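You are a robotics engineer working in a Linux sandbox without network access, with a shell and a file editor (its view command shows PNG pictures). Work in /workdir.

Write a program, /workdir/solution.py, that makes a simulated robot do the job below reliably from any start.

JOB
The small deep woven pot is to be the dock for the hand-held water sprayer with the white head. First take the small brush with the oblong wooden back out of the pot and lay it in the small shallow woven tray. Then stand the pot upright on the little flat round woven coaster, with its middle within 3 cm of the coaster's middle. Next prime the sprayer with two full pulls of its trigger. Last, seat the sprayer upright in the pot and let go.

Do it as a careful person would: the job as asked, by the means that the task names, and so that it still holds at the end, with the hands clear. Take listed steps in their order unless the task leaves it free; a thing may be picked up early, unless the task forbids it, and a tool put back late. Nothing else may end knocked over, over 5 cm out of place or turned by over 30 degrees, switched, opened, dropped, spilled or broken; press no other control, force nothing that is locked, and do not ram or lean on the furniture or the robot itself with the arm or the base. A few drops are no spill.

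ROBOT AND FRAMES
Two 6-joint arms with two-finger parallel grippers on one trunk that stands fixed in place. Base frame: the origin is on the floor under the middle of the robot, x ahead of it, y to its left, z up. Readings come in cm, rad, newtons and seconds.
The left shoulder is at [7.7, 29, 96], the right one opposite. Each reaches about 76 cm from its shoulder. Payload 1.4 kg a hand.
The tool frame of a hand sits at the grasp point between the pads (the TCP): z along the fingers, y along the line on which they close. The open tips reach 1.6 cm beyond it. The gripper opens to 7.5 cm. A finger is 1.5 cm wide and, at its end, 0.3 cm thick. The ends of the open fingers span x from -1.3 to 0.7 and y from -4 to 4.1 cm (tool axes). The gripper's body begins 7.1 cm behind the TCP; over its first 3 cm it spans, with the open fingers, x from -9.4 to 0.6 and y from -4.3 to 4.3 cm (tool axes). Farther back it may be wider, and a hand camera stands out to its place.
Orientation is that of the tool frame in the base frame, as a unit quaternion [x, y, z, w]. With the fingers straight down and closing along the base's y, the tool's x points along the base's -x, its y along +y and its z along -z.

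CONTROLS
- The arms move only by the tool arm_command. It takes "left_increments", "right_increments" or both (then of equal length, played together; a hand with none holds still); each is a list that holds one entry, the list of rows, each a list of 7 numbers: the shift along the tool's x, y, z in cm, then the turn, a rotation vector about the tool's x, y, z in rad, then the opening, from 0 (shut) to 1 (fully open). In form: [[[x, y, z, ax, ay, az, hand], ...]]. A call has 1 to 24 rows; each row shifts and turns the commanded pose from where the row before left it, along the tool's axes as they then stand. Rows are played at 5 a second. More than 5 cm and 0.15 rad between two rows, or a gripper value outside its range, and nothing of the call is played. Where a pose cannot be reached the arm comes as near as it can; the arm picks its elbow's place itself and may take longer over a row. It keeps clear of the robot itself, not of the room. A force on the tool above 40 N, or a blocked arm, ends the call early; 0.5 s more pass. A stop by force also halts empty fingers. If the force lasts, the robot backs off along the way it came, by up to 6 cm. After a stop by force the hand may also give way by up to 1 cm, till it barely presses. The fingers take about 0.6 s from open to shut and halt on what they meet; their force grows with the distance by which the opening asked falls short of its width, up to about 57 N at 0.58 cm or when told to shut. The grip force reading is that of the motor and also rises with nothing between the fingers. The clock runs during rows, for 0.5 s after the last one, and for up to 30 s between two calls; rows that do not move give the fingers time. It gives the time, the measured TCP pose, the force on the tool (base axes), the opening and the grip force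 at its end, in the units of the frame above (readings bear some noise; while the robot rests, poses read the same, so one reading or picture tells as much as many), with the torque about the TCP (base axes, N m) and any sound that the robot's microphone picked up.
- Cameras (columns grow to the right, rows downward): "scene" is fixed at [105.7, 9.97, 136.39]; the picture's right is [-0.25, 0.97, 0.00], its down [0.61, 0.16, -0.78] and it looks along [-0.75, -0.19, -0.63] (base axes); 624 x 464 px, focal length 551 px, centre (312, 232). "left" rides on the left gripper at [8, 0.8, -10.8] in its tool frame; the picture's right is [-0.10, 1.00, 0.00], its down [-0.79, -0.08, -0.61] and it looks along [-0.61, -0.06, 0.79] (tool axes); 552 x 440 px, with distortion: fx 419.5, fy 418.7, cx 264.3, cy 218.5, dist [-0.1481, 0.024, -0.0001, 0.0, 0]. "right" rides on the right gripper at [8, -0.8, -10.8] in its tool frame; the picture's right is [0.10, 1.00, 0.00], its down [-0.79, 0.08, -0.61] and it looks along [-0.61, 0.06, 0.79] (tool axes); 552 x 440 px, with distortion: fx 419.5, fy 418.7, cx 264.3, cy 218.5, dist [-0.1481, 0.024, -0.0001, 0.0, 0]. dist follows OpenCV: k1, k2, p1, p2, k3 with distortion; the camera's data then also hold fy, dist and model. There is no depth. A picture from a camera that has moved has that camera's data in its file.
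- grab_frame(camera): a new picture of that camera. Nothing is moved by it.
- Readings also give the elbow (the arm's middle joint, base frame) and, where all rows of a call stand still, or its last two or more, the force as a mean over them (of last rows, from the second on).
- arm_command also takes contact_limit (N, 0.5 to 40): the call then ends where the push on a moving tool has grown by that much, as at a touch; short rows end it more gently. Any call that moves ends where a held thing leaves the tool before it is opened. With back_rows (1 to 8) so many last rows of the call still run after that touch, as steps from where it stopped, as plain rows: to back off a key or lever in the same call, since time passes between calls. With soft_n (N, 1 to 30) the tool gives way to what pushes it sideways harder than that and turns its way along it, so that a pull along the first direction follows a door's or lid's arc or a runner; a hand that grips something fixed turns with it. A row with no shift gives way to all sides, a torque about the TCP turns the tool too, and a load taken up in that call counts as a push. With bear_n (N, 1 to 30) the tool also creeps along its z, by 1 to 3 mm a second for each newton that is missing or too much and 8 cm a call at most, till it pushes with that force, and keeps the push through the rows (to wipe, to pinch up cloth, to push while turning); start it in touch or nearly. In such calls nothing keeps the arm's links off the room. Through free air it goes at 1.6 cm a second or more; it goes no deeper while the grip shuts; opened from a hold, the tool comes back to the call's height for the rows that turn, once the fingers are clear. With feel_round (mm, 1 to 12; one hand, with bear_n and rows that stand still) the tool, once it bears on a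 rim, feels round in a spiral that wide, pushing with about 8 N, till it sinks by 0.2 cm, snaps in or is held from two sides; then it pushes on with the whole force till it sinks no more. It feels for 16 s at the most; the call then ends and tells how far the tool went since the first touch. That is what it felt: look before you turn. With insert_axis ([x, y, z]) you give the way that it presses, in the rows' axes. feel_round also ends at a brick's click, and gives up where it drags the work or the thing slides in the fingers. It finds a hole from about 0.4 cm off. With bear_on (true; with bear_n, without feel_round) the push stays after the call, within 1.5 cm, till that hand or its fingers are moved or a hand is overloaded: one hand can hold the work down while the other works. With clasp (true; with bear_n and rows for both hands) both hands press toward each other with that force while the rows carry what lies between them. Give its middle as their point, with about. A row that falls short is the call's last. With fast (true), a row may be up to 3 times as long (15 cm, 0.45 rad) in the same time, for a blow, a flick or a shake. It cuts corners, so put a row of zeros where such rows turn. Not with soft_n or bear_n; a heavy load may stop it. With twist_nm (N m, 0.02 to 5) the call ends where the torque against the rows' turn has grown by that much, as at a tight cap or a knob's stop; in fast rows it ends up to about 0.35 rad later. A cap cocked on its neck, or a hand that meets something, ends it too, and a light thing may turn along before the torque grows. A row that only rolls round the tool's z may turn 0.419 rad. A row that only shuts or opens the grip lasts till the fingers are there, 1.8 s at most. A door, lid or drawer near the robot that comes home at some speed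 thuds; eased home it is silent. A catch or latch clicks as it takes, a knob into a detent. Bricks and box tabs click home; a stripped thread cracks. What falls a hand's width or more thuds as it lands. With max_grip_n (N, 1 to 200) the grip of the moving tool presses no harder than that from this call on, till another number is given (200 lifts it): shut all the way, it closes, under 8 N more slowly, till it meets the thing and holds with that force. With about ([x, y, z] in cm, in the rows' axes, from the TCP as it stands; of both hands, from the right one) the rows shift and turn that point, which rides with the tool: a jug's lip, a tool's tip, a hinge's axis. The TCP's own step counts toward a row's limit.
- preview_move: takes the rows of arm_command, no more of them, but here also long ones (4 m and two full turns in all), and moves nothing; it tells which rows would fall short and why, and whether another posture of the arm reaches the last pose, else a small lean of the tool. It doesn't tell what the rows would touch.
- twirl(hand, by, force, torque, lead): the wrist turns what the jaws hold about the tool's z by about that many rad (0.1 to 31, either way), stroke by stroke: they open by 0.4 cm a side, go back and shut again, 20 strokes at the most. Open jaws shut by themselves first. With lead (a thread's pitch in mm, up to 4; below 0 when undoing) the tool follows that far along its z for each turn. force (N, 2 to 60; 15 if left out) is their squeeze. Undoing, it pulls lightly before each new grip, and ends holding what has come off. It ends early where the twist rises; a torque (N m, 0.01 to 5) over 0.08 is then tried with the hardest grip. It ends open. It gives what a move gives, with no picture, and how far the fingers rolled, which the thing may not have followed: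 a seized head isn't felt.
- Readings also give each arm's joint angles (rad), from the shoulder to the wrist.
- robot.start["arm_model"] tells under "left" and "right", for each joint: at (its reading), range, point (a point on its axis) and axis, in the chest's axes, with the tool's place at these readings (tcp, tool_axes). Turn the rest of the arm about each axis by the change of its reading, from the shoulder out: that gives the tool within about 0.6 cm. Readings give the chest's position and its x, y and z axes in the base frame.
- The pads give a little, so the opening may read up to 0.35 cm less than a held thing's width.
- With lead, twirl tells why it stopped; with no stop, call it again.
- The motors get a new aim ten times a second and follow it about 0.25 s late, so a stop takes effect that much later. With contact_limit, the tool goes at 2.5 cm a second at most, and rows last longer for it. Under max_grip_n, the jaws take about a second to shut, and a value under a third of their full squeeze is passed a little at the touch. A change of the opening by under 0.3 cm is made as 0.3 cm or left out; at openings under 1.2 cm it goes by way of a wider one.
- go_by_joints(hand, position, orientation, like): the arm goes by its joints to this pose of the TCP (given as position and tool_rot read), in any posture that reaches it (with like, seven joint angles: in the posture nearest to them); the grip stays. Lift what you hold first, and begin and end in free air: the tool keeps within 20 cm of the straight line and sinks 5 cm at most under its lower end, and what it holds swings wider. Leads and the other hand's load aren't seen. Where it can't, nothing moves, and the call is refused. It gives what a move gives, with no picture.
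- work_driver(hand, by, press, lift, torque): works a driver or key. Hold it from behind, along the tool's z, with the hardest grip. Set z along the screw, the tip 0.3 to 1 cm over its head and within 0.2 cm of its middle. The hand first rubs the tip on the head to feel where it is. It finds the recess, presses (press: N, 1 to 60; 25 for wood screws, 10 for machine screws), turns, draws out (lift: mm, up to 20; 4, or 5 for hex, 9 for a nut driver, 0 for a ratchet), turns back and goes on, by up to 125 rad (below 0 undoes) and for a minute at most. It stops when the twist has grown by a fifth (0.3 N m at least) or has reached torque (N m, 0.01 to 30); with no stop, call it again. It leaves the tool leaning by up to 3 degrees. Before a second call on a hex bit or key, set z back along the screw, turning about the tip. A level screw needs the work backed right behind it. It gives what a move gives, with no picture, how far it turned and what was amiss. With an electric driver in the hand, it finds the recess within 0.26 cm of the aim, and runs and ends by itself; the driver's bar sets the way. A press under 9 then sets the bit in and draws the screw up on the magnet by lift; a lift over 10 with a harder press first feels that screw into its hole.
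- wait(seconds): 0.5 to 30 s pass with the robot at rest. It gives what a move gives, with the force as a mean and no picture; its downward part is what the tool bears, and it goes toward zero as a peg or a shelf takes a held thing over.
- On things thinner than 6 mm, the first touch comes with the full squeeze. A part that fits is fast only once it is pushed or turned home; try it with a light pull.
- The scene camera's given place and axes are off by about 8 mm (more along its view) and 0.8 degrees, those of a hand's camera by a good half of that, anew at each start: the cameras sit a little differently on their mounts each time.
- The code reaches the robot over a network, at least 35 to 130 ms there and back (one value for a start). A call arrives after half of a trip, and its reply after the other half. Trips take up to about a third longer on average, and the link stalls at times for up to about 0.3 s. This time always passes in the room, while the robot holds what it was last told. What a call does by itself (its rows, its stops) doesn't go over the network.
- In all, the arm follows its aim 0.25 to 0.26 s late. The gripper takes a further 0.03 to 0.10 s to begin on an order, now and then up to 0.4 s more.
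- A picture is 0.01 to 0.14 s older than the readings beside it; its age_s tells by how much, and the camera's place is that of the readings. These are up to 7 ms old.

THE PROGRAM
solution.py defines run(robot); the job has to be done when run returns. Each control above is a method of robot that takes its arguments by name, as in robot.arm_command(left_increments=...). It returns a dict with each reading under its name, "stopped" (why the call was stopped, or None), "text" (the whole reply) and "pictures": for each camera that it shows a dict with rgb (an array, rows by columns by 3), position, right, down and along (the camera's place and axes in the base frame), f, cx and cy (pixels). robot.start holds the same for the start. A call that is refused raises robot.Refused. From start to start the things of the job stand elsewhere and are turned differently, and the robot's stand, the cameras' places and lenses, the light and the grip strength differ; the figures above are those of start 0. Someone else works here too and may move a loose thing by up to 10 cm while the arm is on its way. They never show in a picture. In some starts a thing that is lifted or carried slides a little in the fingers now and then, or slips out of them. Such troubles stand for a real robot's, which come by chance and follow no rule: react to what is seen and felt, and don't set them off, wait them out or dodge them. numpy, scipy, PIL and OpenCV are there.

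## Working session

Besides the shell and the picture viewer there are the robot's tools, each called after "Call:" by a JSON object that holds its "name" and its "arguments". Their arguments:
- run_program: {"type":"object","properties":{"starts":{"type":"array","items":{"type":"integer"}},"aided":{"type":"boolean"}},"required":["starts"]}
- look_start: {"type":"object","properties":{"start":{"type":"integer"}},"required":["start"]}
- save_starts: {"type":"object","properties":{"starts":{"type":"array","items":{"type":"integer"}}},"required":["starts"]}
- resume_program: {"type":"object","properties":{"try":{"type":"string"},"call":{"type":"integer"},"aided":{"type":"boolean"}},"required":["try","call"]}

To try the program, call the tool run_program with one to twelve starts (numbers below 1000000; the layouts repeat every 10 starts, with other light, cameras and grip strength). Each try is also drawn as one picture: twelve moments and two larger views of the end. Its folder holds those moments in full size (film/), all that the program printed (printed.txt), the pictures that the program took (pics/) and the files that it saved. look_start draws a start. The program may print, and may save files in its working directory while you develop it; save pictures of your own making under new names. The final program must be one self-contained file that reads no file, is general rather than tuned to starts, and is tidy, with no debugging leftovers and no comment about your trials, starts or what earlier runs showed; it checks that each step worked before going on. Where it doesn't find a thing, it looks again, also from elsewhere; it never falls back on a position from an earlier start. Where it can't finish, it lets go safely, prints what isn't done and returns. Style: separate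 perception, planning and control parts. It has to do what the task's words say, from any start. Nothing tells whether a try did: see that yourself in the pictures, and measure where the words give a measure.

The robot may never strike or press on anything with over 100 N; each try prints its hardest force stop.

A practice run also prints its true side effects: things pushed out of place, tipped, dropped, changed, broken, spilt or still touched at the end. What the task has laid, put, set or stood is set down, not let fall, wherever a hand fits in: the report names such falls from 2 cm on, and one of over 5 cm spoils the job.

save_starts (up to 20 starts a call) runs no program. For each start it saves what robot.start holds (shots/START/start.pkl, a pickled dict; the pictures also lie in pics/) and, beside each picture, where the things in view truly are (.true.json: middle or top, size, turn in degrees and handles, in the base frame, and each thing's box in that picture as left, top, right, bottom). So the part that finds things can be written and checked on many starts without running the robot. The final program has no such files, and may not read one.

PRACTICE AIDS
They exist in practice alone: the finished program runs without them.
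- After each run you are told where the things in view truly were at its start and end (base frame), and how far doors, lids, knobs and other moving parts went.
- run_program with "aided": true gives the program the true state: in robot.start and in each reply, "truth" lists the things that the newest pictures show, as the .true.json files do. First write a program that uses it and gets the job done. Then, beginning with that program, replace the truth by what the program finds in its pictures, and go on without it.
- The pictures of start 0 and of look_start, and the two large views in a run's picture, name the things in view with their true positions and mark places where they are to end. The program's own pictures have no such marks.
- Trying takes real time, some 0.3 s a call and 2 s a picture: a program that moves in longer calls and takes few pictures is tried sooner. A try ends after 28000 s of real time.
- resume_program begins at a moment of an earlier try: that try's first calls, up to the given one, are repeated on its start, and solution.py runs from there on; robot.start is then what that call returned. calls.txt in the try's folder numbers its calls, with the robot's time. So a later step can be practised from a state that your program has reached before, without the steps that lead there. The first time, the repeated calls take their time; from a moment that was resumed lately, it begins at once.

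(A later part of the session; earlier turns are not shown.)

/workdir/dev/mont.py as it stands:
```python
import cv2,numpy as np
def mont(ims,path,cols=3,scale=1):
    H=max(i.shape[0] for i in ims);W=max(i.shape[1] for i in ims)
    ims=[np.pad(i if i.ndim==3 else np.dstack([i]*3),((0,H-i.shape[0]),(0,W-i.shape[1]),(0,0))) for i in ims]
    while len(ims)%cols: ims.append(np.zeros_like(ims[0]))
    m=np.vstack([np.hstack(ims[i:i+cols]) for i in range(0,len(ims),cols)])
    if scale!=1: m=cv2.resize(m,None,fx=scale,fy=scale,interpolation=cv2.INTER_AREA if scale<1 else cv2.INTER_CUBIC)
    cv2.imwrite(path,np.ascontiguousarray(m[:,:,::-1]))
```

```bash
cd /workdir/dev; cat src/f_plan.py
```

```text
def aimed(azimuth, tilt):
    """Orientation of a tool with a level closing axis; the tilt counts from straight down."""
    return turn("z", azimuth) @ turn("y", -tilt) @ np.diag([-1.0, 1.0, -1.0])


# How a thing is taken, in the thing's frame: the tool as it comes, and once the thing has settled
# between the pads; the way out; the opening to come with; the openings that tell of a good hold;
# how awkward the grip is.
Grip = namedtuple("Grip", "tool held way opening widths cost")


def way_out(tool, upward):
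    way = upward * UP - tool[:3, 2]
    return way / np.linalg.norm(way)


def brush_grips():
    """Across the wooden back, with the wedge of the fingers about upright."""
    for azimuth, tilt, lean in itertools.product((0, 180), range(0, 61, 10), range(-24, 25, 8)):
        held = pose(2.5 * UP, aimed(azimuth * DEG, tilt * DEG))
        tool = pose(2.5 * UP, turn("x", lean * DEG) @ held[:3, :3])
        yield Grip(tool, held, way_out(tool, 1.2), 6.0, (2.6, 4.4), (lean / 10) ** 2 + ((tilt - 26) / 15) ** 2)


def pot_grips():
    """A pinch of the wall, with one finger inside."""
    for azimuth, side, tilt in itertools.product(range(0, 360, 15), (-1, 1), (25, 35, 45, 53, 60)):
        tool = pose(rotation=turn("z", azimuth * DEG)) @ pose((0.4, side * 5.8, 4.9), aimed(0, tilt * DEG))
        yield Grip(tool, tool, way_out(tool, 0.5), 4.4, (0.12, 1.8), ((tilt - 35) / 15) ** 2)


def sprayer_grips():
    """On the collar, clear of the trigger."""
    for azimuth, tilt in itertools.product(range(-80, 81, 10), (50, 62, 75, 82, 90)):
        if tilt >= 75 or abs(azimuth) <= 20:
            tool = pose(15.2 * UP, aimed(azimuth * DEG, tilt * DEG))
            way = -np.array([np.cos(azimuth * DEG), np.sin(azimuth * DEG), 0])
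            opening = 6.5 if abs(azimuth) <= 40 else 4.9
            yield Grip(tool, tool, way, opening, (2.9, 4.1), (azimuth / 70) ** 2 + ((tilt - 80) / 12) ** 2)


def trigger_grips():
    """From the side: one finger behind the collar, the other before the trigger."""
    for side, tilt in itertools.product((-1, 1), (78, 84, 90)):
        tool = pose((1.4, -0.3 * side, 15.2), aimed(side * np.pi / 2, tilt * DEG))
        yield Grip(tool, tool, np.array([0, -side, 0]), FULL_OPENING, (4.6, 6.5), ((tilt - 88) / 8) ** 2)


GRIPS = {"brush": list(brush_grips()), "pot": list(pot_grips()), "sprayer": list(sprayer_grips()),
         "trigger": list(trigger_grips())}
STAND_OFF = 9.0
Choice = namedtuple("Choice", "cost hand grip")


class Planner:
    """Chooses hands, grips and ways by reach and by the room left to everything else."""

    HALF_WIDTH = 54                             # of the space that the arms keep to
    MIDDLE = np.array([50.0, 0.0, TABLE_Z])     # of the space that both hands reach

    def __init__(self, world):
        self.world = world
        self.failed = []        # (hand, tool pose) of the grips that did not work out

    # ---- room and reach ----

    def room(self, hand, postures, opening, taken=None, other_posture=None):
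        """Least distance from the arm to anything.

        The fingers may meet a thing that is to be taken, and come close to what that rests on.
        """
        world, other = self.world, other_hand(hand)
        centres, radii = world.balls(hand, postures, opening)
        is_finger = np.arange(len(radii)) < 2 * len(Kinematics.FINGER)
        room = np.minimum(centres[..., 2] - TABLE_Z + 2.5 * is_finger, self.HALF_WIDTH - np.abs(centres[..., 1]))
        # Things that are not part of the job may stand to either side of those that are.
        sides = [world.place(name)[1, 3] for name in world.standing()] + [-26, 26]
        inside = np.minimum(centres[..., 1] - min(sides), max(sides) - centres[..., 1]) + 14
        room = np.minimum(room, np.maximum(inside, centres[..., 2] - TABLE_Z - 11))
        for name in world.standing():
            distance = clearance(centres, name, world.place(name)) - radii
            if name == taken:
                distance = distance + 99 * is_finger
            elif name in RESTS_ON.get(taken, ()):
                distance = np.where(is_finger, 2 * distance + 1.5, distance)
            room = np.minimum(room, distance + radii)
        posture = world.posture[other] if other_posture is None else other_posture
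        for centre, radius in list(zip(*world.balls(other, posture, FULL_OPENING)))[::2]:
            room = np.minimum(room, np.linalg.norm(centres - centre, axis=-1) - radius - 3)
        return (room - radii).min(-1)

    def posture(self, hand, tools):
        return self.world.arms[hand].posture(self.world.as_read(hand, tools))

    def cost(self, hand, tools, opening, taken):
        """How bad each set of tool poses (the last axis) is, with the other hand at rest."""
        postures, slack = self.posture(hand, tools)
        cost, reached = np.full(slack.shape[:-1], np.inf), slack.min(-1) > 0
        if reached.any():
            rest = self.posture(other_hand(hand), self.rest(other_hand(hand), self.MIDDLE))[0]
            room = self.room(hand, postures[reached], opening, taken, rest).min(-1)
            cost[reached] = (1.5 * (2.5 - slack[reached].min(-1)).clip(0) ** 2 + (3.5 - room).clip(0) ** 2
                             + 0.4 * (postures[reached][..., 4:] ** 2).sum(-1).mean(-1) + np.where(room > 0, 0, np.inf))
        return cost

    # ---- grips and goals ----

    def rest(self, hand, watched):
        """A pose out of the other hand's way, with this point in its camera's view."""
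        base = self.world.arms[hand].base
        position = np.array([base[0] + 24, 1.15 * base[1], TABLE_Z + 25])
        ahead = (watched - position)[:2]
        tilt = np.arctan2(np.linalg.norm(ahead) + 12, position[2] + 6 - watched[2]) - 26 * DEG
        azimuth = np.arctan2(ahead[1], ahead[0])
        return pose(position, aimed(np.clip(azimuth, -60 * DEG, 60 * DEG), np.clip(tilt, 10 * DEG, 45 * DEG)))

    def reach_cost(self, hand, name, place, grips, lift):
        """The cost of coming to each grip on a thing at each of these places, and of lifting it."""
        tools = place[..., None, :, :] @ np.array([grip.tool for grip in grips])
        ways = (place[..., None, :3, :3] @ np.array([grip.way for grip in grips])[..., None])[..., 0]
        keys = [shifted(tools, distance * ways) for distance in (0, 2, 4.5, STAND_OFF)] + [shifted(tools, lift * UP)]
        return self.cost(hand, np.stack(keys, -3), grips[0].opening, name)

    def choices(self, name, grips, lift=0.0):
        """All ways to grip a thing where it is, best first; grips like those that failed come later."""
        place, result = self.world.place(name), []
        tools = place @ np.array([grip.tool for grip in grips])
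        for hand in HANDS:
            costs = self.reach_cost(hand, name, place, grips, lift) + [grip.cost for grip in grips]
            costs += sum(4 * np.exp(-(way_length(tool, tools, 12) / 6) ** 2) for h, tool in self.failed if h == hand)
            result += [Choice(cost, hand, grip) for cost, grip in zip(costs, grips) if np.isfinite(cost)]
        return sorted(result, key=lambda choice: choice.cost)

    def goals(self, name, base):
        """Poses in which a thing may be put down on a base, and their costs."""
        middle = self.world.place(base)[:3, 3] + FLOOR * UP
        offsets = np.vstack([(0, 0, 0), lathe(*[(r, 0) for r in {"pot": (0.8, 1.6)}.get(name, (0.6,))], sides=8)])
        turns = np.arange(-150, 151, 10) * DEG
        places = pose((middle + offsets)[:, None], turn("z", yaw_of(self.world.place(name)) + turns))
        return places.reshape(-1, 4, 4), (2.5 * (offsets ** 2).sum(1)[:, None] + 0.6 * turns ** 2).ravel()

    def parking(self, name):
        """Poses in which a thing stands free on the table, handy for what comes next, and their costs."""
        world = self.world
        spots = self.MIDDLE + box(np.arange(-12, 13, 4), np.arange(-20, 21, 4), (0,))
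        room = np.min([clearance(spots, other, world.place(other), solid=True) for other in world.standing()], axis=0)
        places = pose(spots[room > 10][:, None], turn("z", np.arange(0, 360, 30) * DEG)).reshape(-1, 4, 4)
        costs = 0.15 * gap(places, pose(self.MIDDLE))
        if name == "sprayer":
            costs += np.min([self.reach_cost(h, name, places, GRIPS["trigger"], 0).min(-1) for h in HANDS], axis=0).clip(0, 20)
        return places, costs

    def best_goal(self, hand, name, grip, goals):
        places, costs = goals
        costs = costs + self.reach_cost(hand, name, places, [grip._replace(tool=grip.held)], self.lift(name))[:, 0]
        return costs.min(initial=np.inf), places[np.argmin(costs)] if len(costs) else None

    def lift(self, name):
        return POT_HEIGHT + 2 if "pot" in RESTS_ON[name] else 3.0

    def transfer(self, name, goals):
        """The hand and grip with which a thing is best taken to one of these goals, if there are any."""
        best = None
        for choice in self.choices(name, GRIPS[name], self.lift(name)):
            if best is None or choice.cost < best.cost:
                cost = choice.cost + self.best_goal(choice.hand, name, choice.grip, goals)[0]
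                if cost < (best.cost if best else np.inf):
                    best = choice._replace(cost=cost)
        return best

    # ---- ways ----

    def transit(self, hand, tool):
        """Tool poses that take an empty hand to a pose by its joints, clear of everything."""
        world, arm = self.world, self.world.arms[hand]

        def detours(end):
            back = -np.array([np.cos(arm.bearing(end)), np.sin(arm.bearing(end)), 0])
            shifts = np.array([up * UP + inward * back for up, inward in ((8, 0), (16, 5), (5, 10), (14, 18))])
            postures = self.posture(hand, shifted(end, shifts))[0].clip(*(arm.limits + (0.1, -0.1)).T)
            return [[]] + [[posture] for posture in postures]

        start, goal, best = world.posture[hand], self.posture(hand, tool)[0], (np.inf,)
        middles = ([], [self.posture(hand, self.rest(hand, self.MIDDLE))[0]])
        for middle, leave, arrive in itertools.product(middles, detours(world.tool(hand)), detours(tool)):
            knots = np.array([start, *leave, *middle, *arrive, goal])
            way = np.r_[0, np.cumsum(np.linalg.norm(np.diff(knots, axis=0) * (45, 45, 30, 20, 15, 10), axis=1))]
            if way[-1] / 100 < best[0]:
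                samples = np.linspace(0, way[-1], int(way[-1] / 2.5) + 2)
                postures = np.stack([np.interp(samples, way, column) for column in knots.T], -1)
                room = self.room(hand, postures, FULL_OPENING)
                wanted = np.minimum(room[0] + 0.15 * samples, room[-1] + 0.15 * samples[::-1]).clip(None, 5)
                lack = (wanted - room).max()
                best = min(best, (way[-1] / 100 + lack, lack, postures), key=lambda option: option[0])
        if best[1] > 3.5:
            raise Setback("there is no free way for the arm")
        return list(arm.tool(best[2][1:]) @ world.hand_error(hand, best[2][1:]))

    def heights(self, name, places):
        """How far each pose of a load on its way has to be raised to clear the table and all things."""
        lifts = np.arange(-8, 26, 0.5)
        points = apply(places, POINTS[name][::3] if len(POINTS[name]) > 60 else POINTS[name])
        points = points + lifts[:, None, None, None] * UP
        free = points[..., 2].min(-1) > TABLE_Z + FLOOR + 2
        for other in self.world.standing():
            room = clearance(points, other, self.world.place(other), solid=True).min(-1)
            ends = room[lifts == 0][0, [0, -1]]
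            free &= room > min([2.2, *ends[ends > 0.7] - 0.2])
        return lifts[len(lifts) - np.argmin(np.vstack([free[::-1], 0 * free[:1]]), axis=0).clip(1)]

    def carry(self, hand, goal):
        """Tool poses that take the load straight up, and then to just above a goal."""
        world, name = self.world, self.world.held[hand]
        start, end = world.tool(hand), goal @ inv(world.place(name)) @ world.tool(hand)
        shares = np.linspace(0, 1, int(way_length(start, end, 8) / 1.5) + 6)[:, None]
        across = np.cross(UP, (end - start)[:3, 3])
        rotations = start[:3, :3] @ rotation_of(shares * vector_of(start[:3, :3].T @ end[:3, :3]))
        best = (np.inf, None)
        for bow in (0, -0.2, 0.2, -0.45, 0.45, -0.8, 0.8):
            if 2 * abs(bow) + 0.3 * (max(start[2, 3], end[2, 3]) - TABLE_Z) > best[0]:
                break
            spots = start[:3, 3] + shares * (end - start)[:3, 3] + bow * 2 * shares * (1 - shares) * across
            needed = spots[:, 2] + self.heights(name, pose(spots, rotations) @ inv(end) @ goal)
            for extra in (0, 4, 10):
                heights = needed + extra * (4 * shares * (1 - shares))[:, 0] ** 0.5
                spots[:, 2] = (heights - 1.5 * np.linalg.norm(spots[:, None, :2] - spots[:, :2], axis=-1)).max(1)
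                postures, slack = self.posture(hand, pose(spots, rotations))
                room = self.room(hand, postures, world.opening[hand]).min()
                cost = 0.3 * (spots[:, 2].max() - TABLE_Z) + 2 * abs(bow) + max(0, 3 - room) ** 2 + max(0, 1 - slack.min()) ** 2
                if room > 0 and slack.min() > -1.5 and cost < best[0]:
                    best = (cost, list(pose(spots, rotations)))
        if best[1] is None:
            raise Setback(f"there is no free way for the {name}")
        return best[1]
```

```bash
cd /workdir/dev; cat src/g_control.py; cat devtail.py; cat build.sh
```

```text
# ======================================================================================
# Control
# ======================================================================================

class Hands:
    """Moves the arms. Goals are true poses; the hands' errors are taken off here.

    The joints are soft, so every call starts from the measured pose. While a hand is loaded, its
    command has to lead that pose by centimetres; this lead is kept track of.
    """

    ROW_TURN = 0.12

    def __init__(self, robot, world):
        self.robot, self.world = robot, world
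        self.asked = dict.fromkeys(HANDS, 1.0)
        self.lead = dict.fromkeys(HANDS, np.eye(4))
        self.heard = ""

    def led(self, hand, read):
        """The command that takes the hand to this pose: the lead's shift is in the base's axes."""
        return pose(read[:3, 3] + self.lead[hand][:3, 3], read[:3, :3] @ self.lead[hand][:3, :3])

    def send(self, hand, commands):
        """Plays one row for each of these commanded poses; tells whether all were in reach."""
        last, rows = self.led(hand, self.world.read[hand]), []
        for command in commands:
            rows.append([*six_of(inv(last) @ command).tolist(), self.asked[hand]])
            last = command
        reply = self.robot.arm_command(**{hand + "_increments": [rows]})
        self.world.take_readings(reply)
        self.heard = str(reply.get("heard", ""))
        read, short = self.world.read[hand], "out of reach" in reply["text"]
        if hand not in self.world.held or reply["stopped"]:
            self.lead[hand] = np.eye(4)
        elif not short:
            self.lead[hand] = pose((last - read)[:3, 3], read[:3, :3].T @ last[:3, :3])
        if reply["stopped"]:
            raise Setback(f"the {hand} arm was {reply['stopped']}")
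        return not short

    def divided(self, start, ends, step):
        """Poses along straight lines through the ends, at most a row apart."""
        poses = []
        for end in ends:
            count = int(way_length(start, end, step / self.ROW_TURN) / step) + 1
            spin = vector_of(start[:3, :3].T @ end[:3, :3])
            poses += [pose((start + share * (end - start))[:3, 3], start[:3, :3] @ rotation_of(share * spin))
                      for share in np.arange(1, count + 1) / count]
            start = end
        return poses

    def follow(self, hand, tools, step, per_call=18):
        """Goes through these poses by at most this many cm a row; tells whether all were in reach."""
        way = self.divided(self.world.read[hand], self.world.as_read(hand, np.array(tools)), step)
        while way:
            part = self.divided(self.world.read[hand], way[:per_call], 1.1 * step)[:24]
            if not self.send(hand, [self.led(hand, read) for read in part]):
                return False
            way = way[per_call:]
        return True

    def miss(self, hand, tool, height_counts=1.0):
        now = self.world.tool(hand)
        return way_length(now, shifted(tool, (1 - height_counts) * (now - tool)[2, 3] * UP), 12)

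    def settle(self, hand, tool, within, step=1.5, tries=3, height_counts=0.6):
        """Goes to a pose, and makes up for what the soft joints leave undone."""
        for _ in range(tries):
            if self.miss(hand, tool, height_counts) > within:
                self.follow(hand, [tool], step)

    def set_opening(self, hand, opening, rows=2):
        """Opens or shuts the fingers, and gives the opening that they come to."""
        self.asked[hand] = float(opening / FULL_OPENING)
        self.send(hand, rows * [self.led(hand, self.world.read[hand])])
        return self.world.opening[hand]

    def take_weight(self, hand, height=2.0):
        """Lifts in short steps, so that the hand stays level while the load comes on it."""
        top = shifted(self.world.tool(hand), height * UP)
        for _ in range(7):
            left = (top - self.world.tool(hand))[2, 3]
            if left > 0.5:
                self.follow(hand, [shifted(top, min(0, 1.5 - left) * UP)], 0.8)

    def touch_down(self, hand, depth):
        """Lowers the load until it stands, and lets the ground take its weight over."""
        lowest = self.world.tool(hand)[2, 3] - depth
        for _ in range(int(depth / 0.4) + 1):
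            before = self.world.tool(hand)
            self.follow(hand, [shifted(before, -0.7 * UP)], 0.4)
            if not lowest < self.world.tool(hand)[2, 3] < before[2, 3] - 0.2:
                break
        read = self.world.read[hand]
        self.send(hand, self.divided(self.led(hand, read), [shifted(read, -0.2 * UP)], 0.8)[:24])


class Skills:
    """Looking, taking and putting down, each with its own checks."""

    SWEEP = ((55, 0), (42, -22), (42, 22), (68, -22), (68, 22))

    def __init__(self, robot):
        self.robot, self.world = robot, World(robot.start)
        self.eyes, self.planner = Eyes(robot, self.world), Planner(self.world)
        self.hands = Hands(robot, self.world)
        self.exits = {}         # for a hand that is among the things: its way out
        self.grip = None        # of the thing that is held
        self.origin = None      # where that was taken from

    # ---- looking ----

    def go(self, hand, tool):
        if not any(self.hands.follow(hand, self.planner.transit(hand, tool), 4.0) for _ in range(3)):
            raise Setback(f"the {hand} arm falls short")

    def watch(self, hand, point):
        tool = self.planner.rest(hand, point)
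        if self.hands.miss(hand, tool) > 3:
            self.go(hand, tool)

    def find(self, *names):
        """Makes sure that these things have just been seen, if need be from other places."""
        world, idle = self.world, [hand for hand in HANDS if hand not in self.exits]
        seen = self.eyes.look("scene", *(HANDS if world.lost & set(names) else ()))
        missing = [name for name in names if not seen[name]]
        near = [world.place(name)[:3, 3] for name in missing if name in world.anchor]
        for count, spot in enumerate(near + [np.array([x, y, TABLE_Z]) for x, y in self.SWEEP]):
            if not missing:
                return
            for name in missing * (count == len(near)):
                world.lose(name)
            for hand in idle:
                self.watch(hand, spot)
            seen = self.eyes.look("scene", *HANDS)
            missing = [name for name in missing if not seen[name]]
        if missing:
            raise Setback("can't find the " + " or the ".join(missing))

    # ---- taking ----

    def reach(self, hand, name, grip, within):
        """Brings the open fingers round a thing; the hand's own camera has to see it on the way."""
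        world, hands, planned = self.world, self.hands, self.world.place(name)

        def aim(distance):
            return world.place(name) @ shifted(grip.tool, distance * grip.way)

        self.watch(other_hand(hand), planned[:3, 3])
        self.go(hand, aim(STAND_OFF))
        hands.set_opening(hand, grip.opening)
        self.exits[hand] = [aim(STAND_OFF)]
        views = 0
        for distance in (STAND_OFF, 5.5, 3.2):
            hands.settle(hand, aim(distance), 0.5, tries=2)
            seen = distance < STAND_OFF and hand in self.eyes.look(hand)[name]
            seen = seen or hand in self.eyes.look("scene", hand)[name]
            views += seen
            if way_length(planned, world.place(name), 12) > 4:
                raise Setback(f"the {name} is not where it was")
            if not seen and (views < 2 if distance < 5 else distance < STAND_OFF and not views):
                raise Setback(f"the {hand} camera does not show the {name}")
        hands.settle(hand, aim(3.2), within)
        hands.settle(hand, aim(0), within, step=0.8)
        self.exits[hand] = [aim(STAND_OFF / 2), aim(STAND_OFF)]
        if hands.miss(hand, aim(0), 0.6) > within + 0.7:
            raise Setback(f"the fingers do not get round the {name}")

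    def leave(self, hand):
        if hand in self.exits:
            self.hands.follow(hand, self.exits.pop(hand), 1.5)

    def holds(self, hand):
        return self.grip.widths[0] < self.world.opening[hand] < self.grip.widths[1]

    def pick(self, hand, name, grip):
        world = self.world
        self.planner.failed.append((hand, world.place(name) @ grip.tool))
        self.reach(hand, name, grip, 0.4)
        hold = grip.held.copy()
        hold[2, 3] = (inv(world.place(name)) @ world.tool(hand))[2, 3]
        self.grip, self.origin = grip._replace(held=hold), world.place(name)
        self.hands.set_opening(hand, 0)
        if not self.holds(hand):
            self.hands.set_opening(hand, grip.opening, rows=4)
            world.expect(name, world.place(name))
            raise Setback(f"the fingers missed the {name}")
        self.planner.failed.pop()
        world.take(hand, name, hold)
        self.hands.take_weight(hand)

    # ---- putting down ----

    def put(self, hand, goals_now):
        """Carries the load over the best of its goals, looks where that is now, and sets it down."""
        world, hands, name = self.world, self.hands, self.world.held[hand]
        for _ in range(4):
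            goals = goals_now()
            cost, goal = self.planner.best_goal(hand, name, self.grip, goals)
            if np.isinf(cost):
                raise Setback(f"the {name} can't be put down there")
            way = self.planner.carry(hand, goal)
            hands.follow(hand, way, 1.8, per_call=5)
            if not self.holds(hand):
                raise Setback(f"the {name} has slipped")
            self.eyes.look("scene", hand, other_hand(hand))
            shift = (goals_now()[0][0] - goals[0][0])[:3, 3]
            if np.linalg.norm(shift) < 1.5:
                break
        else:
            raise Setback(f"the place for the {name} keeps moving")
        tool = shifted(goal, shift) @ inv(world.place(name)) @ world.tool(hand)
        hands.settle(hand, shifted(tool, (way[-1] - tool)[2, 3] * UP), 0.4, height_counts=0.2)
        if gap(tool, world.tool(hand)) > 1.5:
            raise Setback(f"the {name} does not get over its place")
        hands.follow(hand, [shifted(tool, 1.2 * UP)], 1.0)
        hands.follow(hand, [shifted(tool, 0.5 * UP)], 0.8)
        hands.touch_down(hand, 2.5)
        self.release(hand)

    def release(self, hand):
        way = self.world.place(self.world.held[hand])[:3, :3] @ self.grip.way
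        self.world.release(hand)
        self.exits[hand] = [shifted(self.world.tool(hand), STAND_OFF * way)]
        self.hands.set_opening(hand, self.grip.opening, rows=4)
        self.leave(hand)

    def set_aside(self, hand):
        """Frees a hand after a setback: what it still holds is put down, where it came from if possible."""
        world, name = self.world, self.world.held[hand]
        back = self.origin[None], np.zeros(1)
        for goals in (back, self.planner.parking(name)):
            if self.holds(hand) and hand in world.held:
                with self.tolerance(f"Putting the {name} aside"):
                    self.put(hand, lambda: goals)
        if hand in world.held:
            if self.holds(hand):
                self.hands.touch_down(hand, world.place(name)[2, 3] - TABLE_Z + 1)
            world.lose(name)
            self.release(hand)

    @contextlib.contextmanager
    def tolerance(self, doing):
        try:
            yield
        except (Setback, self.robot.Refused) as trouble:
            print(f"{doing}: {trouble}")

    def let_go(self):
        """Empties the hands and draws them back."""
        for hand in HANDS:
            with self.tolerance("Letting go"):
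                if hand in self.world.held:
                    self.set_aside(hand)
                self.leave(hand)

    def withdraw(self):
        for hand in HANDS:
            with self.tolerance("Withdrawing"):
                self.watch(hand, self.planner.MIDDLE)


# ======================================================================================
# The job
# ======================================================================================

class Job(Skills):
    """Does whichever step is the first that the pictures do not show as done."""

    ROUNDS = 18
    ON_TARGET = {"brush": 3.8, "pot": 2.4, "sprayer": 2.5}      # cm from the base's middle

    def __init__(self, robot):
        super().__init__(robot)
        self.pulls = 0

    def run(self):
        for cameras in (["scene"], HANDS):
            self.eyes.study([Picture(camera, self.robot.start["pictures"][camera]) for camera in cameras])
        for _ in range(self.ROUNDS):
            text, step = (self.steps_left() or [("check the result", self.check)])[0]
            with self.tolerance(f"Trying to {text}"):
                if step() and not self.steps_left():
                    print("The job is done.")
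                    return
            self.let_go()
        self.withdraw()
        print("Not done: " + "; ".join([text for text, _ in self.steps_left()] or ["check the result"]))

    def rests(self, name, base):
        world = self.world
        return (not world.lost & {name, base} and lean_of(world.place(name)) < 10 * DEG
                and gap(world.place(name), world.place(base)) < self.ON_TARGET[name])

    def steps_left(self):
        steps = [(self.rests("brush", "tray"), "lay the brush in the tray", lambda: self.bring("brush", "tray")),
                 (self.rests("pot", "coaster"), "stand the pot on the coaster", lambda: self.bring("pot", "coaster")),
                 (self.pulls >= 2, "prime the sprayer", self.prime),
                 (self.rests("sprayer", "pot"), "seat the sprayer in the pot", lambda: self.bring("sprayer", "pot"))]
        return [(text, step) for done, text, step in steps if not done]

    def check(self):
        """Takes a last look with the hands clear."""
        self.withdraw()
        self.find("tray", "brush", "pot", "sprayer")
        return True

    def move(self, name, goals_now):
        """Takes a thing to one of its goals; tells whether a hand can do that."""
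        choice = self.planner.transfer(name, goals_now())
        if choice:
            self.pick(choice.hand, name, choice.grip)
            self.put(choice.hand, goals_now)
            self.eyes.look(choice.hand)
            self.find(name)
        return bool(choice)

    def park(self, name):
        goals = self.planner.parking(name)
        if not self.move(name, lambda: goals):
            raise Setback(f"no hand can take the {name}")

    def bring(self, name, base):
        world = self.world
        covered = base == "coaster" and not world.lost & {name, base} and world.base_of(name) == base
        self.find(name, *[base] * (not covered))
        if self.rests(name, base):
            return
        if name == "pot" and "sprayer" in world.anchor and world.base_of("sprayer") == "pot":
            self.park("sprayer")
        elif not self.move(name, lambda: self.planner.goals(name, base)):
            self.park(name)

    def prime(self):
        self.find("sprayer")
        choices = self.planner.choices("sprayer", GRIPS["trigger"])
        if not choices:
            return self.park("sprayer")
        _, hand, grip = choices[0]
        self.planner.failed.append((hand, self.world.place("sprayer") @ grip.tool))
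        self.reach(hand, "sprayer", grip, 0.25)
        self.world.expect("sprayer", self.world.place("sprayer"))
        while self.pulls < 2:
            width = self.hands.set_opening(hand, 0, rows=4)
            pulled = "click" in self.hands.heard and grip.widths[0] < width < grip.widths[1]
            self.pulls += pulled
            self.hands.set_opening(hand, FULL_OPENING, rows=8)
            if not pulled:
                raise Setback("the trigger was not pulled all the way")
        self.planner.failed.pop()


def run(robot):
    Job(robot).run()


# ---- development only ----
import pickle as _pk, time as _tm, traceback as _tb
_N={'small bristle brush':'brush','small woven tray':'tray','woven pot':'pot','woven coaster':'coaster','water sprayer':'sprayer'}
class _Rec:
    def __init__(s,robot): s._r=robot; s.start=robot.start; s.Refused=robot.Refused; s.log=[('start',{},s._pack(robot.start))]
    def _pack(s,r):
        r=dict(r); r['pictures']={c:{**p,'rgb':cv2.imencode('.png',np.ascontiguousarray(p['rgb']))[1]} for c,p in (r.get('pictures') or {}).items()}; return r
    def __getattr__(s,n):
        def f(**k):
            try: r=getattr(s._r,n)(**k)
            except s.Refused as e: s.log.append((n,k,{'refused':str(e)})); raise
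            s.log.append((n,k,s._pack(r))); return r
        return f
_run=run
def run(robot):
    rec=_Rec(robot)
    try: _run(rec)
    except Exception: _tb.print_exc()
    finally: _pk.dump(rec.log,open('log.pkl','wb'))
#!/bin/bash
cd /workdir/dev; cat src/*.py > /workdir/solution.py
[ "$1" = final ] || cat devtail.py >> /workdir/solution.py
python -c "import ast;ast.parse(open('/workdir/solution.py').read())" && wc -l /workdir/solution.py
```

```bash
cd /workdir/dev; cat rp.py; cat hz.py; cat pv.py; cat lib.py; ls /workdir/runs/008_start3; cat /workdir/runs/008_start3/printed.txt
```

```text
"""replay a logged run:  rp.py RUN [-v] [-r lo,hi] [-p call,call,...] [-f (follow the log even if the code differs)]"""
import sys,os,glob
run_=sys.argv[1]
if '-n' not in sys.argv:
    d=f'/tmp/src_{run_}'; os.makedirs(d,exist_ok=True); open(d+'/a.py','w').write(open(f'/workdir/runs/{run_}/solution.py').read().split('# ---- development only')[0]); os.environ['SRC']=d
from lib import *
import inspect
V='-v' in sys.argv
PICS=[int(x) for x in sys.argv[sys.argv.index('-p')+1].split(',')] if '-p' in sys.argv else []
LO,HI=[int(x) for x in sys.argv[sys.argv.index('-r')+1].split(',')] if '-r' in sys.argv else (0,max(PICS)+3 if PICS else 9999)
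L=load(run_)
class End(BaseException): pass
class R:
    class Refused(Exception): pass
    def __init__(s): s.start=unpack(L[0][2]); s.i=0; s.T=truth_poses(s.start.get('truth',[])); s.calls=[0,0,0]
    def __getattr__(s,n):
        def f(**k):
            s.i+=1
            if s.i>=len(L) or s.i>HI: raise End
            if L[s.i][0]!=n or (n=='grab_frame' and k!=L[s.i][1]): print('DIVERGED at',s.i,n,L[s.i][0]); raise End
            r=L[s.i][2]; s.calls.append(s.i)
            if 'refused' in r: raise s.Refused(r['refused'])
            s.T.update(truth_poses(r.get('truth') or []))
            if n=='arm_command' and V and s.i>=LO:
                h='left' if 'left_increments' in k else 'right'; rows=np.array(L[s.i][1][h+'_increments'][0]); p=job.world.read[h]
                for row in rows: p=p@nudge(row[:6])
                e=(tcp(r,h)-p)[:3,3]; ang=np.linalg.norm(vector_of(tcp(r,h)[:3,:3]@p[:3,:3].T))/DEG
                fn=[f.function for f in inspect.stack(0)[2:6] if f.function not in ('follow','send','<lambda>','run','<genexpr>','<module>')][:2]
                print(f"{s.i:3d} {h[0]} {'/'.join(fn[::-1])} n{len(rows)} at{np.round(r[h+'_position'],1)} m{np.round(e,1)} {ang:.0f}d o{r[h+'_opening']:.2f} F{np.round(r[h+'_ft_force']).astype(int)}",r['stopped'] or '','REACH' if 'out of reach' in r['text'] else '',r.get('heard',''))
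            return unpack(r)
        return f
rob=R(); job=Job(rob); ims=[]
_study=Eyes.study
def study(self,pics):
    w=self.world; TR.clear(); before={n:w.place(n) for n in w.anchor}; seen=_study(self,pics); o=''
    for p,i in zip(pics,rob.calls[-len(pics):]):
        o+=f' {i}{p.camera[0]}: '+', '.join(trtext(t) for t in TR if t['pic'] is p)
        if i in PICS:
            im=p.rgb.astype(np.uint8)
            for t in TR:
                if t['pic'] is p:
                    draw(im,p,SHAPES[t['name']],t['pre'],(255,0,0),1)
                    if t['match']: draw(im,p,SHAPES[t['name']],t['place'],(0,255,0) if t['ok'] else (255,0,255),1)
            cv2.putText(im,f'{i} {p.camera}',(5,18),0,.6,(255,255,0),2); ims.append(im)
    o+=' ||'
    for n in SHAPES:
        if seen[n] and n in rob.T: e=err(w,n,rob.T); o+=f" {n[:3]}{'*'*(n in w.held.values())}({e[0]:.1f},{e[1]:.1f}"+(f',{e[2]:.0f}d' if n in YAW_PERIOD else '')+(f',t{e[3]:.0f}' if abs(e[3])>2.5 else '')+')'
        if n in before and gap(before[n],w.place(n))>1.5 and rob.i: o+=f' JUMP {n[:3]} {gap(before[n],w.place(n)):.1f}'
    if rob.i>=LO and (V or 'JUMP' in o): print('   ',o)
    return seen
Eyes.study=study
try: job.run()
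except End: pass
if ims: mont(ims,'../view/a.png',3)
"""hazards from the truth of aided runs: hz.py GLOB"""
from lib import *
for d in sorted(glob.glob(f'/workdir/runs/{sys.argv[1]}*')):
    L=pickle.load(open(d+'/log.pkl','rb')); last={}; rel={}; out=[]; held=None
    for i,(n,k,r) in enumerate(L):
        if 'refused' in r: out.append(f'{i} refused '+r['refused'][:100]); continue
        if 'left_position' not in r: continue
        if r.get('stopped'): out.append(f'{i} '+r['stopped'][:70])
        was=held; held=None
        for h in HANDS:
            if r[h+'_finger_force']>20 and .1<r[h+'_opening']<4.3:
                held=(h,'pot' if r[h+'_opening']<1.9 else 'sprayer' if r[h+'_position'][2]>85 and not (was and was[1]=='brush') else 'brush'); held=was if was and was[0]==h else held
        for t in r.get('truth') or []:
            if t['name'] not in NAMES or 'centre' not in t: continue
            nm=NAMES[t['name']]; c=np.array(t['centre'],float); tl=t.get('tilt',0)
            dist=min(np.linalg.norm(tcp(r,h)[:3,3]-c) for h in HANDS)
            if held and held[1]==nm:
                h=held[0]; x=(inv(tcp(r,h))@[*c,1])[:3]
                if nm in rel and (np.linalg.norm(x-rel[nm][0])>.7 or abs(tl-rel[nm][1])>6): out.append(f"{i} {nm} in hand {np.round(x-rel[nm][0],1)} tilt {rel[nm][1]}->{tl} o{r[h+'_opening']} foot {t['foot_top_z'][0]}")
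                rel[nm]=(x,tl)
            else:
                if nm in last and (np.linalg.norm(c-last[nm][0])>1 or abs(tl-last[nm][1])>6): out.append(f"{i} {nm} {'(was held) '*(nm in rel)}moved {np.round(c-last[nm][0],1)} since {last[nm][2]} tilt {last[nm][1]}->{tl} yaw {last[nm][3]}->{t['yaw']} hand {dist:.0f}")
                rel.pop(nm,None)
            last[nm]=(c,tl,i,t['yaw'])
    print(os.path.basename(d),len(L),'calls',*['\n   '+o for o in out[:12]])
"""pv.py RUN call[:cam][:x0,y0,x1,y1] ... -> view/a.png"""
from lib import *
L=pickle.load(open(glob.glob(f'/workdir/runs/{sys.argv[1]}*')[0]+'/log.pkl','rb')); ims=[]
for a in sys.argv[2:]:
    a=a.split(':'); P=L[int(a[0])][2]['pictures']
    cam=a[1] if len(a)>1 and a[1] else list(P)[0]
    im=cv2.imdecode(P[cam]['rgb'],1)
    if len(a)>2: x0,y0,x1,y1=map(int,a[2].split(',')); im=cv2.resize(im[y0:y1,x0:x1],None,fx=552/(x1-x0),fy=552/(x1-x0),interpolation=cv2.INTER_CUBIC)
    cv2.putText(im,a[0]+' '+cam,(5,18),0,.6,(255,255,0),2); ims.append(im)
mont(ims,'../view/a.png',3)
import glob,pickle,json,sys,os,time
for _f in sorted(glob.glob(os.environ.get('SRC','/workdir/dev/src')+'/*.py')): exec(compile(open(_f).read(),_f,'exec'))
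from mont import mont
np.set_printoptions(precision=2,suppress=True,linewidth=200)
NAMES={'small bristle brush':'brush','small woven tray':'tray','woven pot':'pot','woven coaster':'coaster','water sprayer':'sprayer'}
YAW_PERIOD={'brush':np.pi,'sprayer':2*np.pi}
def truth_poses(T):
    o={}
    for t in T:
        if t['name'] in NAMES and 'centre' in t:
            n=NAMES[t['name']]; y=t['yaw']*DEG+(np.pi if n=='sprayer' else 0)
            o[n]=pose([*t['centre'][:2],t['foot_top_z'][0]],turn('z',y)@turn('y',t.get('tilt',0)*DEG))
    return o
def draw(im,pic,parts,place,col=(0,255,0),k=2):
    for p in parts:
        if p.cue:
            h=cv2.convexHull(np.round(((pic.project(apply(place,p.points))+.5)*k-.5)*16).astype(np.int32))
            cv2.polylines(im,[h],True,col,1,cv2.LINE_AA,4)
def big(pic,k=2): return cv2.resize(pic.rgb.astype(np.uint8),None,fx=k,fy=k,interpolation=cv2.INTER_CUBIC)
def tcp(r,h): return pose(r[h+'_position'],Rotation.from_quat(r[h+'_tool_rot']).as_matrix())
def shot(s): return pickle.load(open(f'/workdir/shots/{s}/start.pkl','rb'))
def shot_truth(s): return truth_poses(json.load(open(f'/workdir/shots/{s}/pics/000_scene.true.json'))['things'])
def unpack(r):
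    r=dict(r); r['pictures']={c:{**p,'rgb':cv2.imdecode(p['rgb'],1)} for c,p in r['pictures'].items()}; return r
def load(run): return pickle.load(open(glob.glob(f'/workdir/runs/{run}')[0]+'/log.pkl','rb'))
def err(w,n,T):
    e=(w.place(n)-T[n])[:2,3]; ye=wrapped(yaw_of(w.place(n))-yaw_of(T[n]),YAW_PERIOD.get(n,1e-9))/DEG
    return np.r_[e,ye,(lean_of(w.place(n))-lean_of(T[n]))/DEG]
LAST={}
fit0=Sighting.fit
def _fit2(self,place,cov):
    m=fit0(self,place,cov); LAST.update(match=m,pre=place,place=self.stepped(place,np.linalg.solve(inv(4*cov)+m.matrix,m.vector)) if m else None,sighting=self); return m
Sighting.fit=_fit2
TR=[]
track0=Eyes.track
def _track(self,pic,n):
    LAST.clear(); r=track0(self,pic,n)
    if LAST: TR.append(dict(LAST,name=n,cam=pic.camera,ok=r,pic=pic))
    return r
Eyes.track=_track
def trtext(t): m=t['match']; return f"{t['name'][:3]}{'' if t['ok'] else ' XX'} {m.count if m else 0}/{m.share if m else 0:.2f}"
calls.txt
film
film.png
log.pkl
pics
printed.txt
solution.py
Trying to seat the sprayer in the pot: the right arm was stopped in row 2 (right hand): the arm was blocked; the commanded pose is now the measured one
Putting the sprayer aside: the right arm was stopped in row 3 (right hand): the arm was blocked; the commanded pose is now the measured one
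The job is done.
```

```bash
cd /workdir/dev; python rp.py 008_start3 -v -r 85,152 2>&1 | tail -110
```

```text
 85 r reach/go n18 at[50.8  2.8 92.2] m[-0.3  0.   1.1] 2d o7.48 F[-3 -1  3]   
 86 r reach/go n3 at[52.8  2.  90.4] m[0.1 0.2 0.3] 0d o7.48 F[-1  0  0]   
 87 r reach/set_opening n2 at[52.8  1.9 90.3] m[ 0.  -0.1 -0.1] 0d o4.88 F[-3 -1  3]   
     88s: tra 60/1.00, pot 60/1.00, bru 60/1.00, spr 113/0.95 89r: spr 140/0.99 || tra(-1.2,0.4) pot(-0.9,0.4) bru(-1.0,0.5,-1d) spr(-1.2,0.8,1d)
 90 r reach/settle n3 at[56.1  4.4 90.5] m[ 0.1 -0.3  0.1] 1d o4.88 F[-6 -4  2]   
     91r: spr 94/0.96 || spr(-1.2,0.8,1d)
 92 r reach/settle n2 at[57.4  6.5 90.3] m[-0.1  0.  -0.1] 0d o4.88 F[-5 -4  2]   
     93r: spr 75/0.88 || spr(-1.2,0.9,1d)
 94 r reach/settle n5 at[59.9  8.6 90.6] m[ 0.1 -0.2 -0. ] 0d o4.88 F[-7 -5  0]   
 95 r pick/set_opening n2 at[59.6  9.2 90.9] m[-0.3  0.6  0.3] 2d o3.60 F[-4 -2  3]   
 96 r pick/take_weight n2 at[59.6  9.3 91.1] m[ 0.   0.1 -1.3] 0d o3.60 F[ 4  2 -4]   
 97 r pick/take_weight n2 at[59.5  9.  91.2] m[-0.1 -0.2 -1.4] 2d o3.60 F[ 6  3 -4]   
 98 r pick/take_weight n2 at[59.3  8.9 91.2] m[-0.3 -0.3 -1.4] 3d o3.60 F[ 9  6 -6]   
 99 r pick/take_weight n2 at[59.2  8.9 91. ] m[-0.5 -0.3 -1.7] 3d o3.60 F[ 0  1 -2] stopped in row 2 (right hand): the arm was blocked; the commanded pose is now the measured one  
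Trying to seat the sprayer in the pot: the right arm was stopped in row 2 (right hand): the arm was blocked; the commanded pose is now the measured one
100 r set_aside/put n5 at[59.1  8.7 91. ] m[-0.4 -0.1 -2.1] 4d o3.60 F[ 4  3 -2]   
101 r set_aside/put n3 at[59.2  8.5 90.9] m[-0.6 -0.2 -2. ] 4d o3.60 F[-1  0  0] stopped in row 3 (right hand): the arm was blocked; the commanded pose is now the measured one  
Putting the sprayer aside: the right arm was stopped in row 3 (right hand): the arm was blocked; the commanded pose is now the measured one
102 r set_aside/put n5 at[56.9  6.2 91. ] m[-0.1 -0.3 -2.2] 3d o3.60 F[ 6  4 -4]   
103 r set_aside/put n6 at[53.5  3.2 91.6] m[-0.1 -0.1 -1.5] 3d o3.60 F[ 7  4 -6]   
104 r set_aside/put n5 at[50.   0.1 92.8] m[ 0.   0.  -0.1] 1d o3.60 F[ 3  2 -6]   
     105s: tra 60/1.00, pot 60/1.00, bru 60/1.00, spr 73/0.82 106r: spr 27/0.79 107l: tra XX 0/0.00, pot 39/0.65, spr 122/0.98 || tra(-1.2,0.3) pot(-0.9,0.2) bru(-1.0,0.4,-1d) spr*(-1.6,0.2,4d,t-5) JUMP spr 2.4
108 r put/settle n2 at[49.7  0.6 94.3] m[-0.   0.1  1.5] 2d o3.60 F[ 0 -1  2]   
109 r put/settle n2 at[49.5  0.5 92.6] m[-0.1  0.1 -0.1] 0d o3.60 F[0 0 0]   
110 r set_aside/put n2 at[49.5  0.3 91.1] m[-0.2 -0.1 -0.4] 1d o3.60 F[ 0  1 -5]   
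111 r set_aside/put n1 at[49.7  0.5 90.9] m[-0.   0.1  0.1] 0d o3.60 F[-4 -2  1]   
112 r put/touch_down n2 at[49.8  0.5 90.7] m[0.  0.1 0.5] 1d o3.60 F[-3 -3  1]   
113 r put/touch_down n3 at[49.8  0.6 90.6] m[0.5 0.3 1.5] 4d o3.60 F[-2 -2  4]   
114 r release/set_opening n4 at[49.8  0.6 90.7] m[ 0. -0.  0.] 0d o4.92 F[-1 -2  3]   
115 r release/leave n7 at[44.  -0.6 90. ] m[ 3.1  0.5 -0.2] 1d o4.88 F[ 2  1 -2]  REACH 
     116s: tra 60/1.00, pot 60/1.00, bru 59/0.98, spr 125/0.92 || tra(-1.2,0.4) pot(-0.9,0.3) bru(-1.0,0.5,-1d) spr(-1.5,0.8,3d)
117 l watch/go n3 at[30.7 34.5 96.1] m[-0.2  0.2 -0.2] 1d o7.52 F[-3 -4 -3]   
118 r reach/go n4 at[41.2 -1.2 90. ] m[-0.1  0.1  0.3] 0d o4.88 F[ 2  2 -1]   
119 r reach/set_opening n2 at[41.2 -1.2 90. ] m[0. 0. 0.] 0d o4.88 F[ 2  2 -2]   
     120s: tra 60/1.00, pot 60/1.00, bru 60/1.00, spr 126/0.93 121r: spr 126/0.95 || tra(-1.2,0.4) pot(-0.9,0.3) bru(-1.0,0.5,-1d) spr(-1.3,0.8,2d)
122 r reach/settle n3 at[44.9 -0.7 90.6] m[-0.1  0.1  0.8] 1d o4.88 F[-5 -4  4]   
123 r reach/settle n1 at[45.  -0.9 89.8] m[-0.1 -0.1  0. ] 0d o4.88 F[-4 -3  3]   
     124r: spr 114/0.95 || spr(-1.3,0.7,1d)
125 r reach/settle n2 at[47.3 -0.7 89.9] m[-0.1  0.1  0.1] 0d o4.88 F[-4 -3  2]   
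     126r: spr 90/0.94 || spr(-1.3,0.7,1d)
127 r reach/settle n5 at[50.7 -0.7 89.8] m[-0.  -0.1 -0.1] 0d o4.88 F[-4 -3  2]   
128 r pick/set_opening n2 at[50.8 -0.6 89.8] m[0.1 0.1 0. ] 0d o3.64 F[-3 -1  1]   
129 r pick/take_weight n2 at[50.7 -0.6 90. ] m[-0.1  0.  -1.3] 1d o3.64 F[ 3  3 -5]   
130 r pick/take_weight n2 at[50.6 -0.8 90.1] m[-0.2 -0.1 -1.4] 3d o3.64 F[ 2  3 -5]   
131 r pick/take_weight n2 at[50.6 -0.9 90.4] m[-0.2 -0.3 -1.2] 3d o3.64 F[ 2  2 -3]   
132 r pick/take_weight n2 at[50.7 -0.7 91.4] m[-0.1 -0.2 -0.3] 1d o3.64 F[ 2  2 -8]   
133 r move/put n5 at[54.8 -1.7 93.5] m[-0.4 -0.1  1.5] 2d o3.64 F[-7 -5  0]   
134 r move/put n5 at[58.5 -2.4 94.4] m[-0.1 -0.  -1.8] 2d o3.64 F[-1 -1 -6]   
135 r move/put n6 at[63.  -3.6 99.8] m[-0.1 -0.3  1.7] 1d o3.64 F[-6 -3 -2]   
136 r move/put n5 at[68.2 -4.8 98.6] m[0.  0.2 0.1] 1d o3.64 F[-7 -3 -2]   
137 r move/put n1 at[69.4 -5.  99. ] m[0.  0.1 0.3] 0d o3.64 F[-9 -4 -3]   
     138s: tra 60/1.00, pot 47/1.00, bru 58/0.97, spr 90/0.84 139r: spr 36/1.00 140l: tra 26/0.70, pot XX 15/0.54, bru 56/0.93 || tra(-1.2,0.4) pot(-1.0,0.3) bru(-1.0,0.6,-1d) spr*(-1.5,0.2,-1d)
141 r put/settle n1 at[69.5 -5.3 98.9] m[0.2 0.1 0.1] 1d o3.64 F[1 0 0]   
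142 r move/put n7 at[69.  -5.6 92.1] m[0.4 0.2 0.1] 0d o3.64 F[-4 -1  1]   
143 r move/put n2 at[69.2 -5.5 91.2] m[-0.1 -0.1 -0.1] 0d o3.64 F[-7 -3  1]   
144 r put/touch_down n2 at[69.4 -5.4 91.1] m[0.2 0.  0.6] 1d o3.64 F[-6 -2  1]   
145 r put/touch_down n5 at[69.3 -5.4 90.9] m[0.7 0.4 3.1] 6d o3.64 F[-7 -2  2]   
146 r release/set_opening n4 at[69.3 -5.4 90.9] m[ 0. -0. -0.] 0d o4.92 F[-5 -2  3]   
147 r release/leave n7 at[60.6 -8.2 89.1] m[ 0.1 -0.4 -1.5] 2d o4.92 F[ 5  2 -4]   
     148r: spr 116/0.97 || spr(-0.9,0.7,1d)
     149s: tra 60/1.00, pot 47/1.00, bru 60/1.00, spr 117/0.97 || tra(-1.2,0.4) pot(-1.0,0.3) bru(-1.0,0.6,-1d) spr(-1.2,0.5,1d)
150 r watch/go n18 at[ 53.  -27.9  94.8] m[0.3 0.5 0.5] 1d o4.92 F[4 0 1]   
151 r watch/go n14 at[ 31.6 -35.1  97.3] m[ 0.  -0.4  0.1] 1d o4.92 F[ 4 -1  2]   
     152s: tra 60/1.00, pot 47/1.00, bru 60/1.00, spr 118/0.98 || tra(-1.2,0.4) pot(-0.9,0.3) bru(-1.0,0.6,-1d) spr(-1.2,0.5,1d)
The job is done.
```

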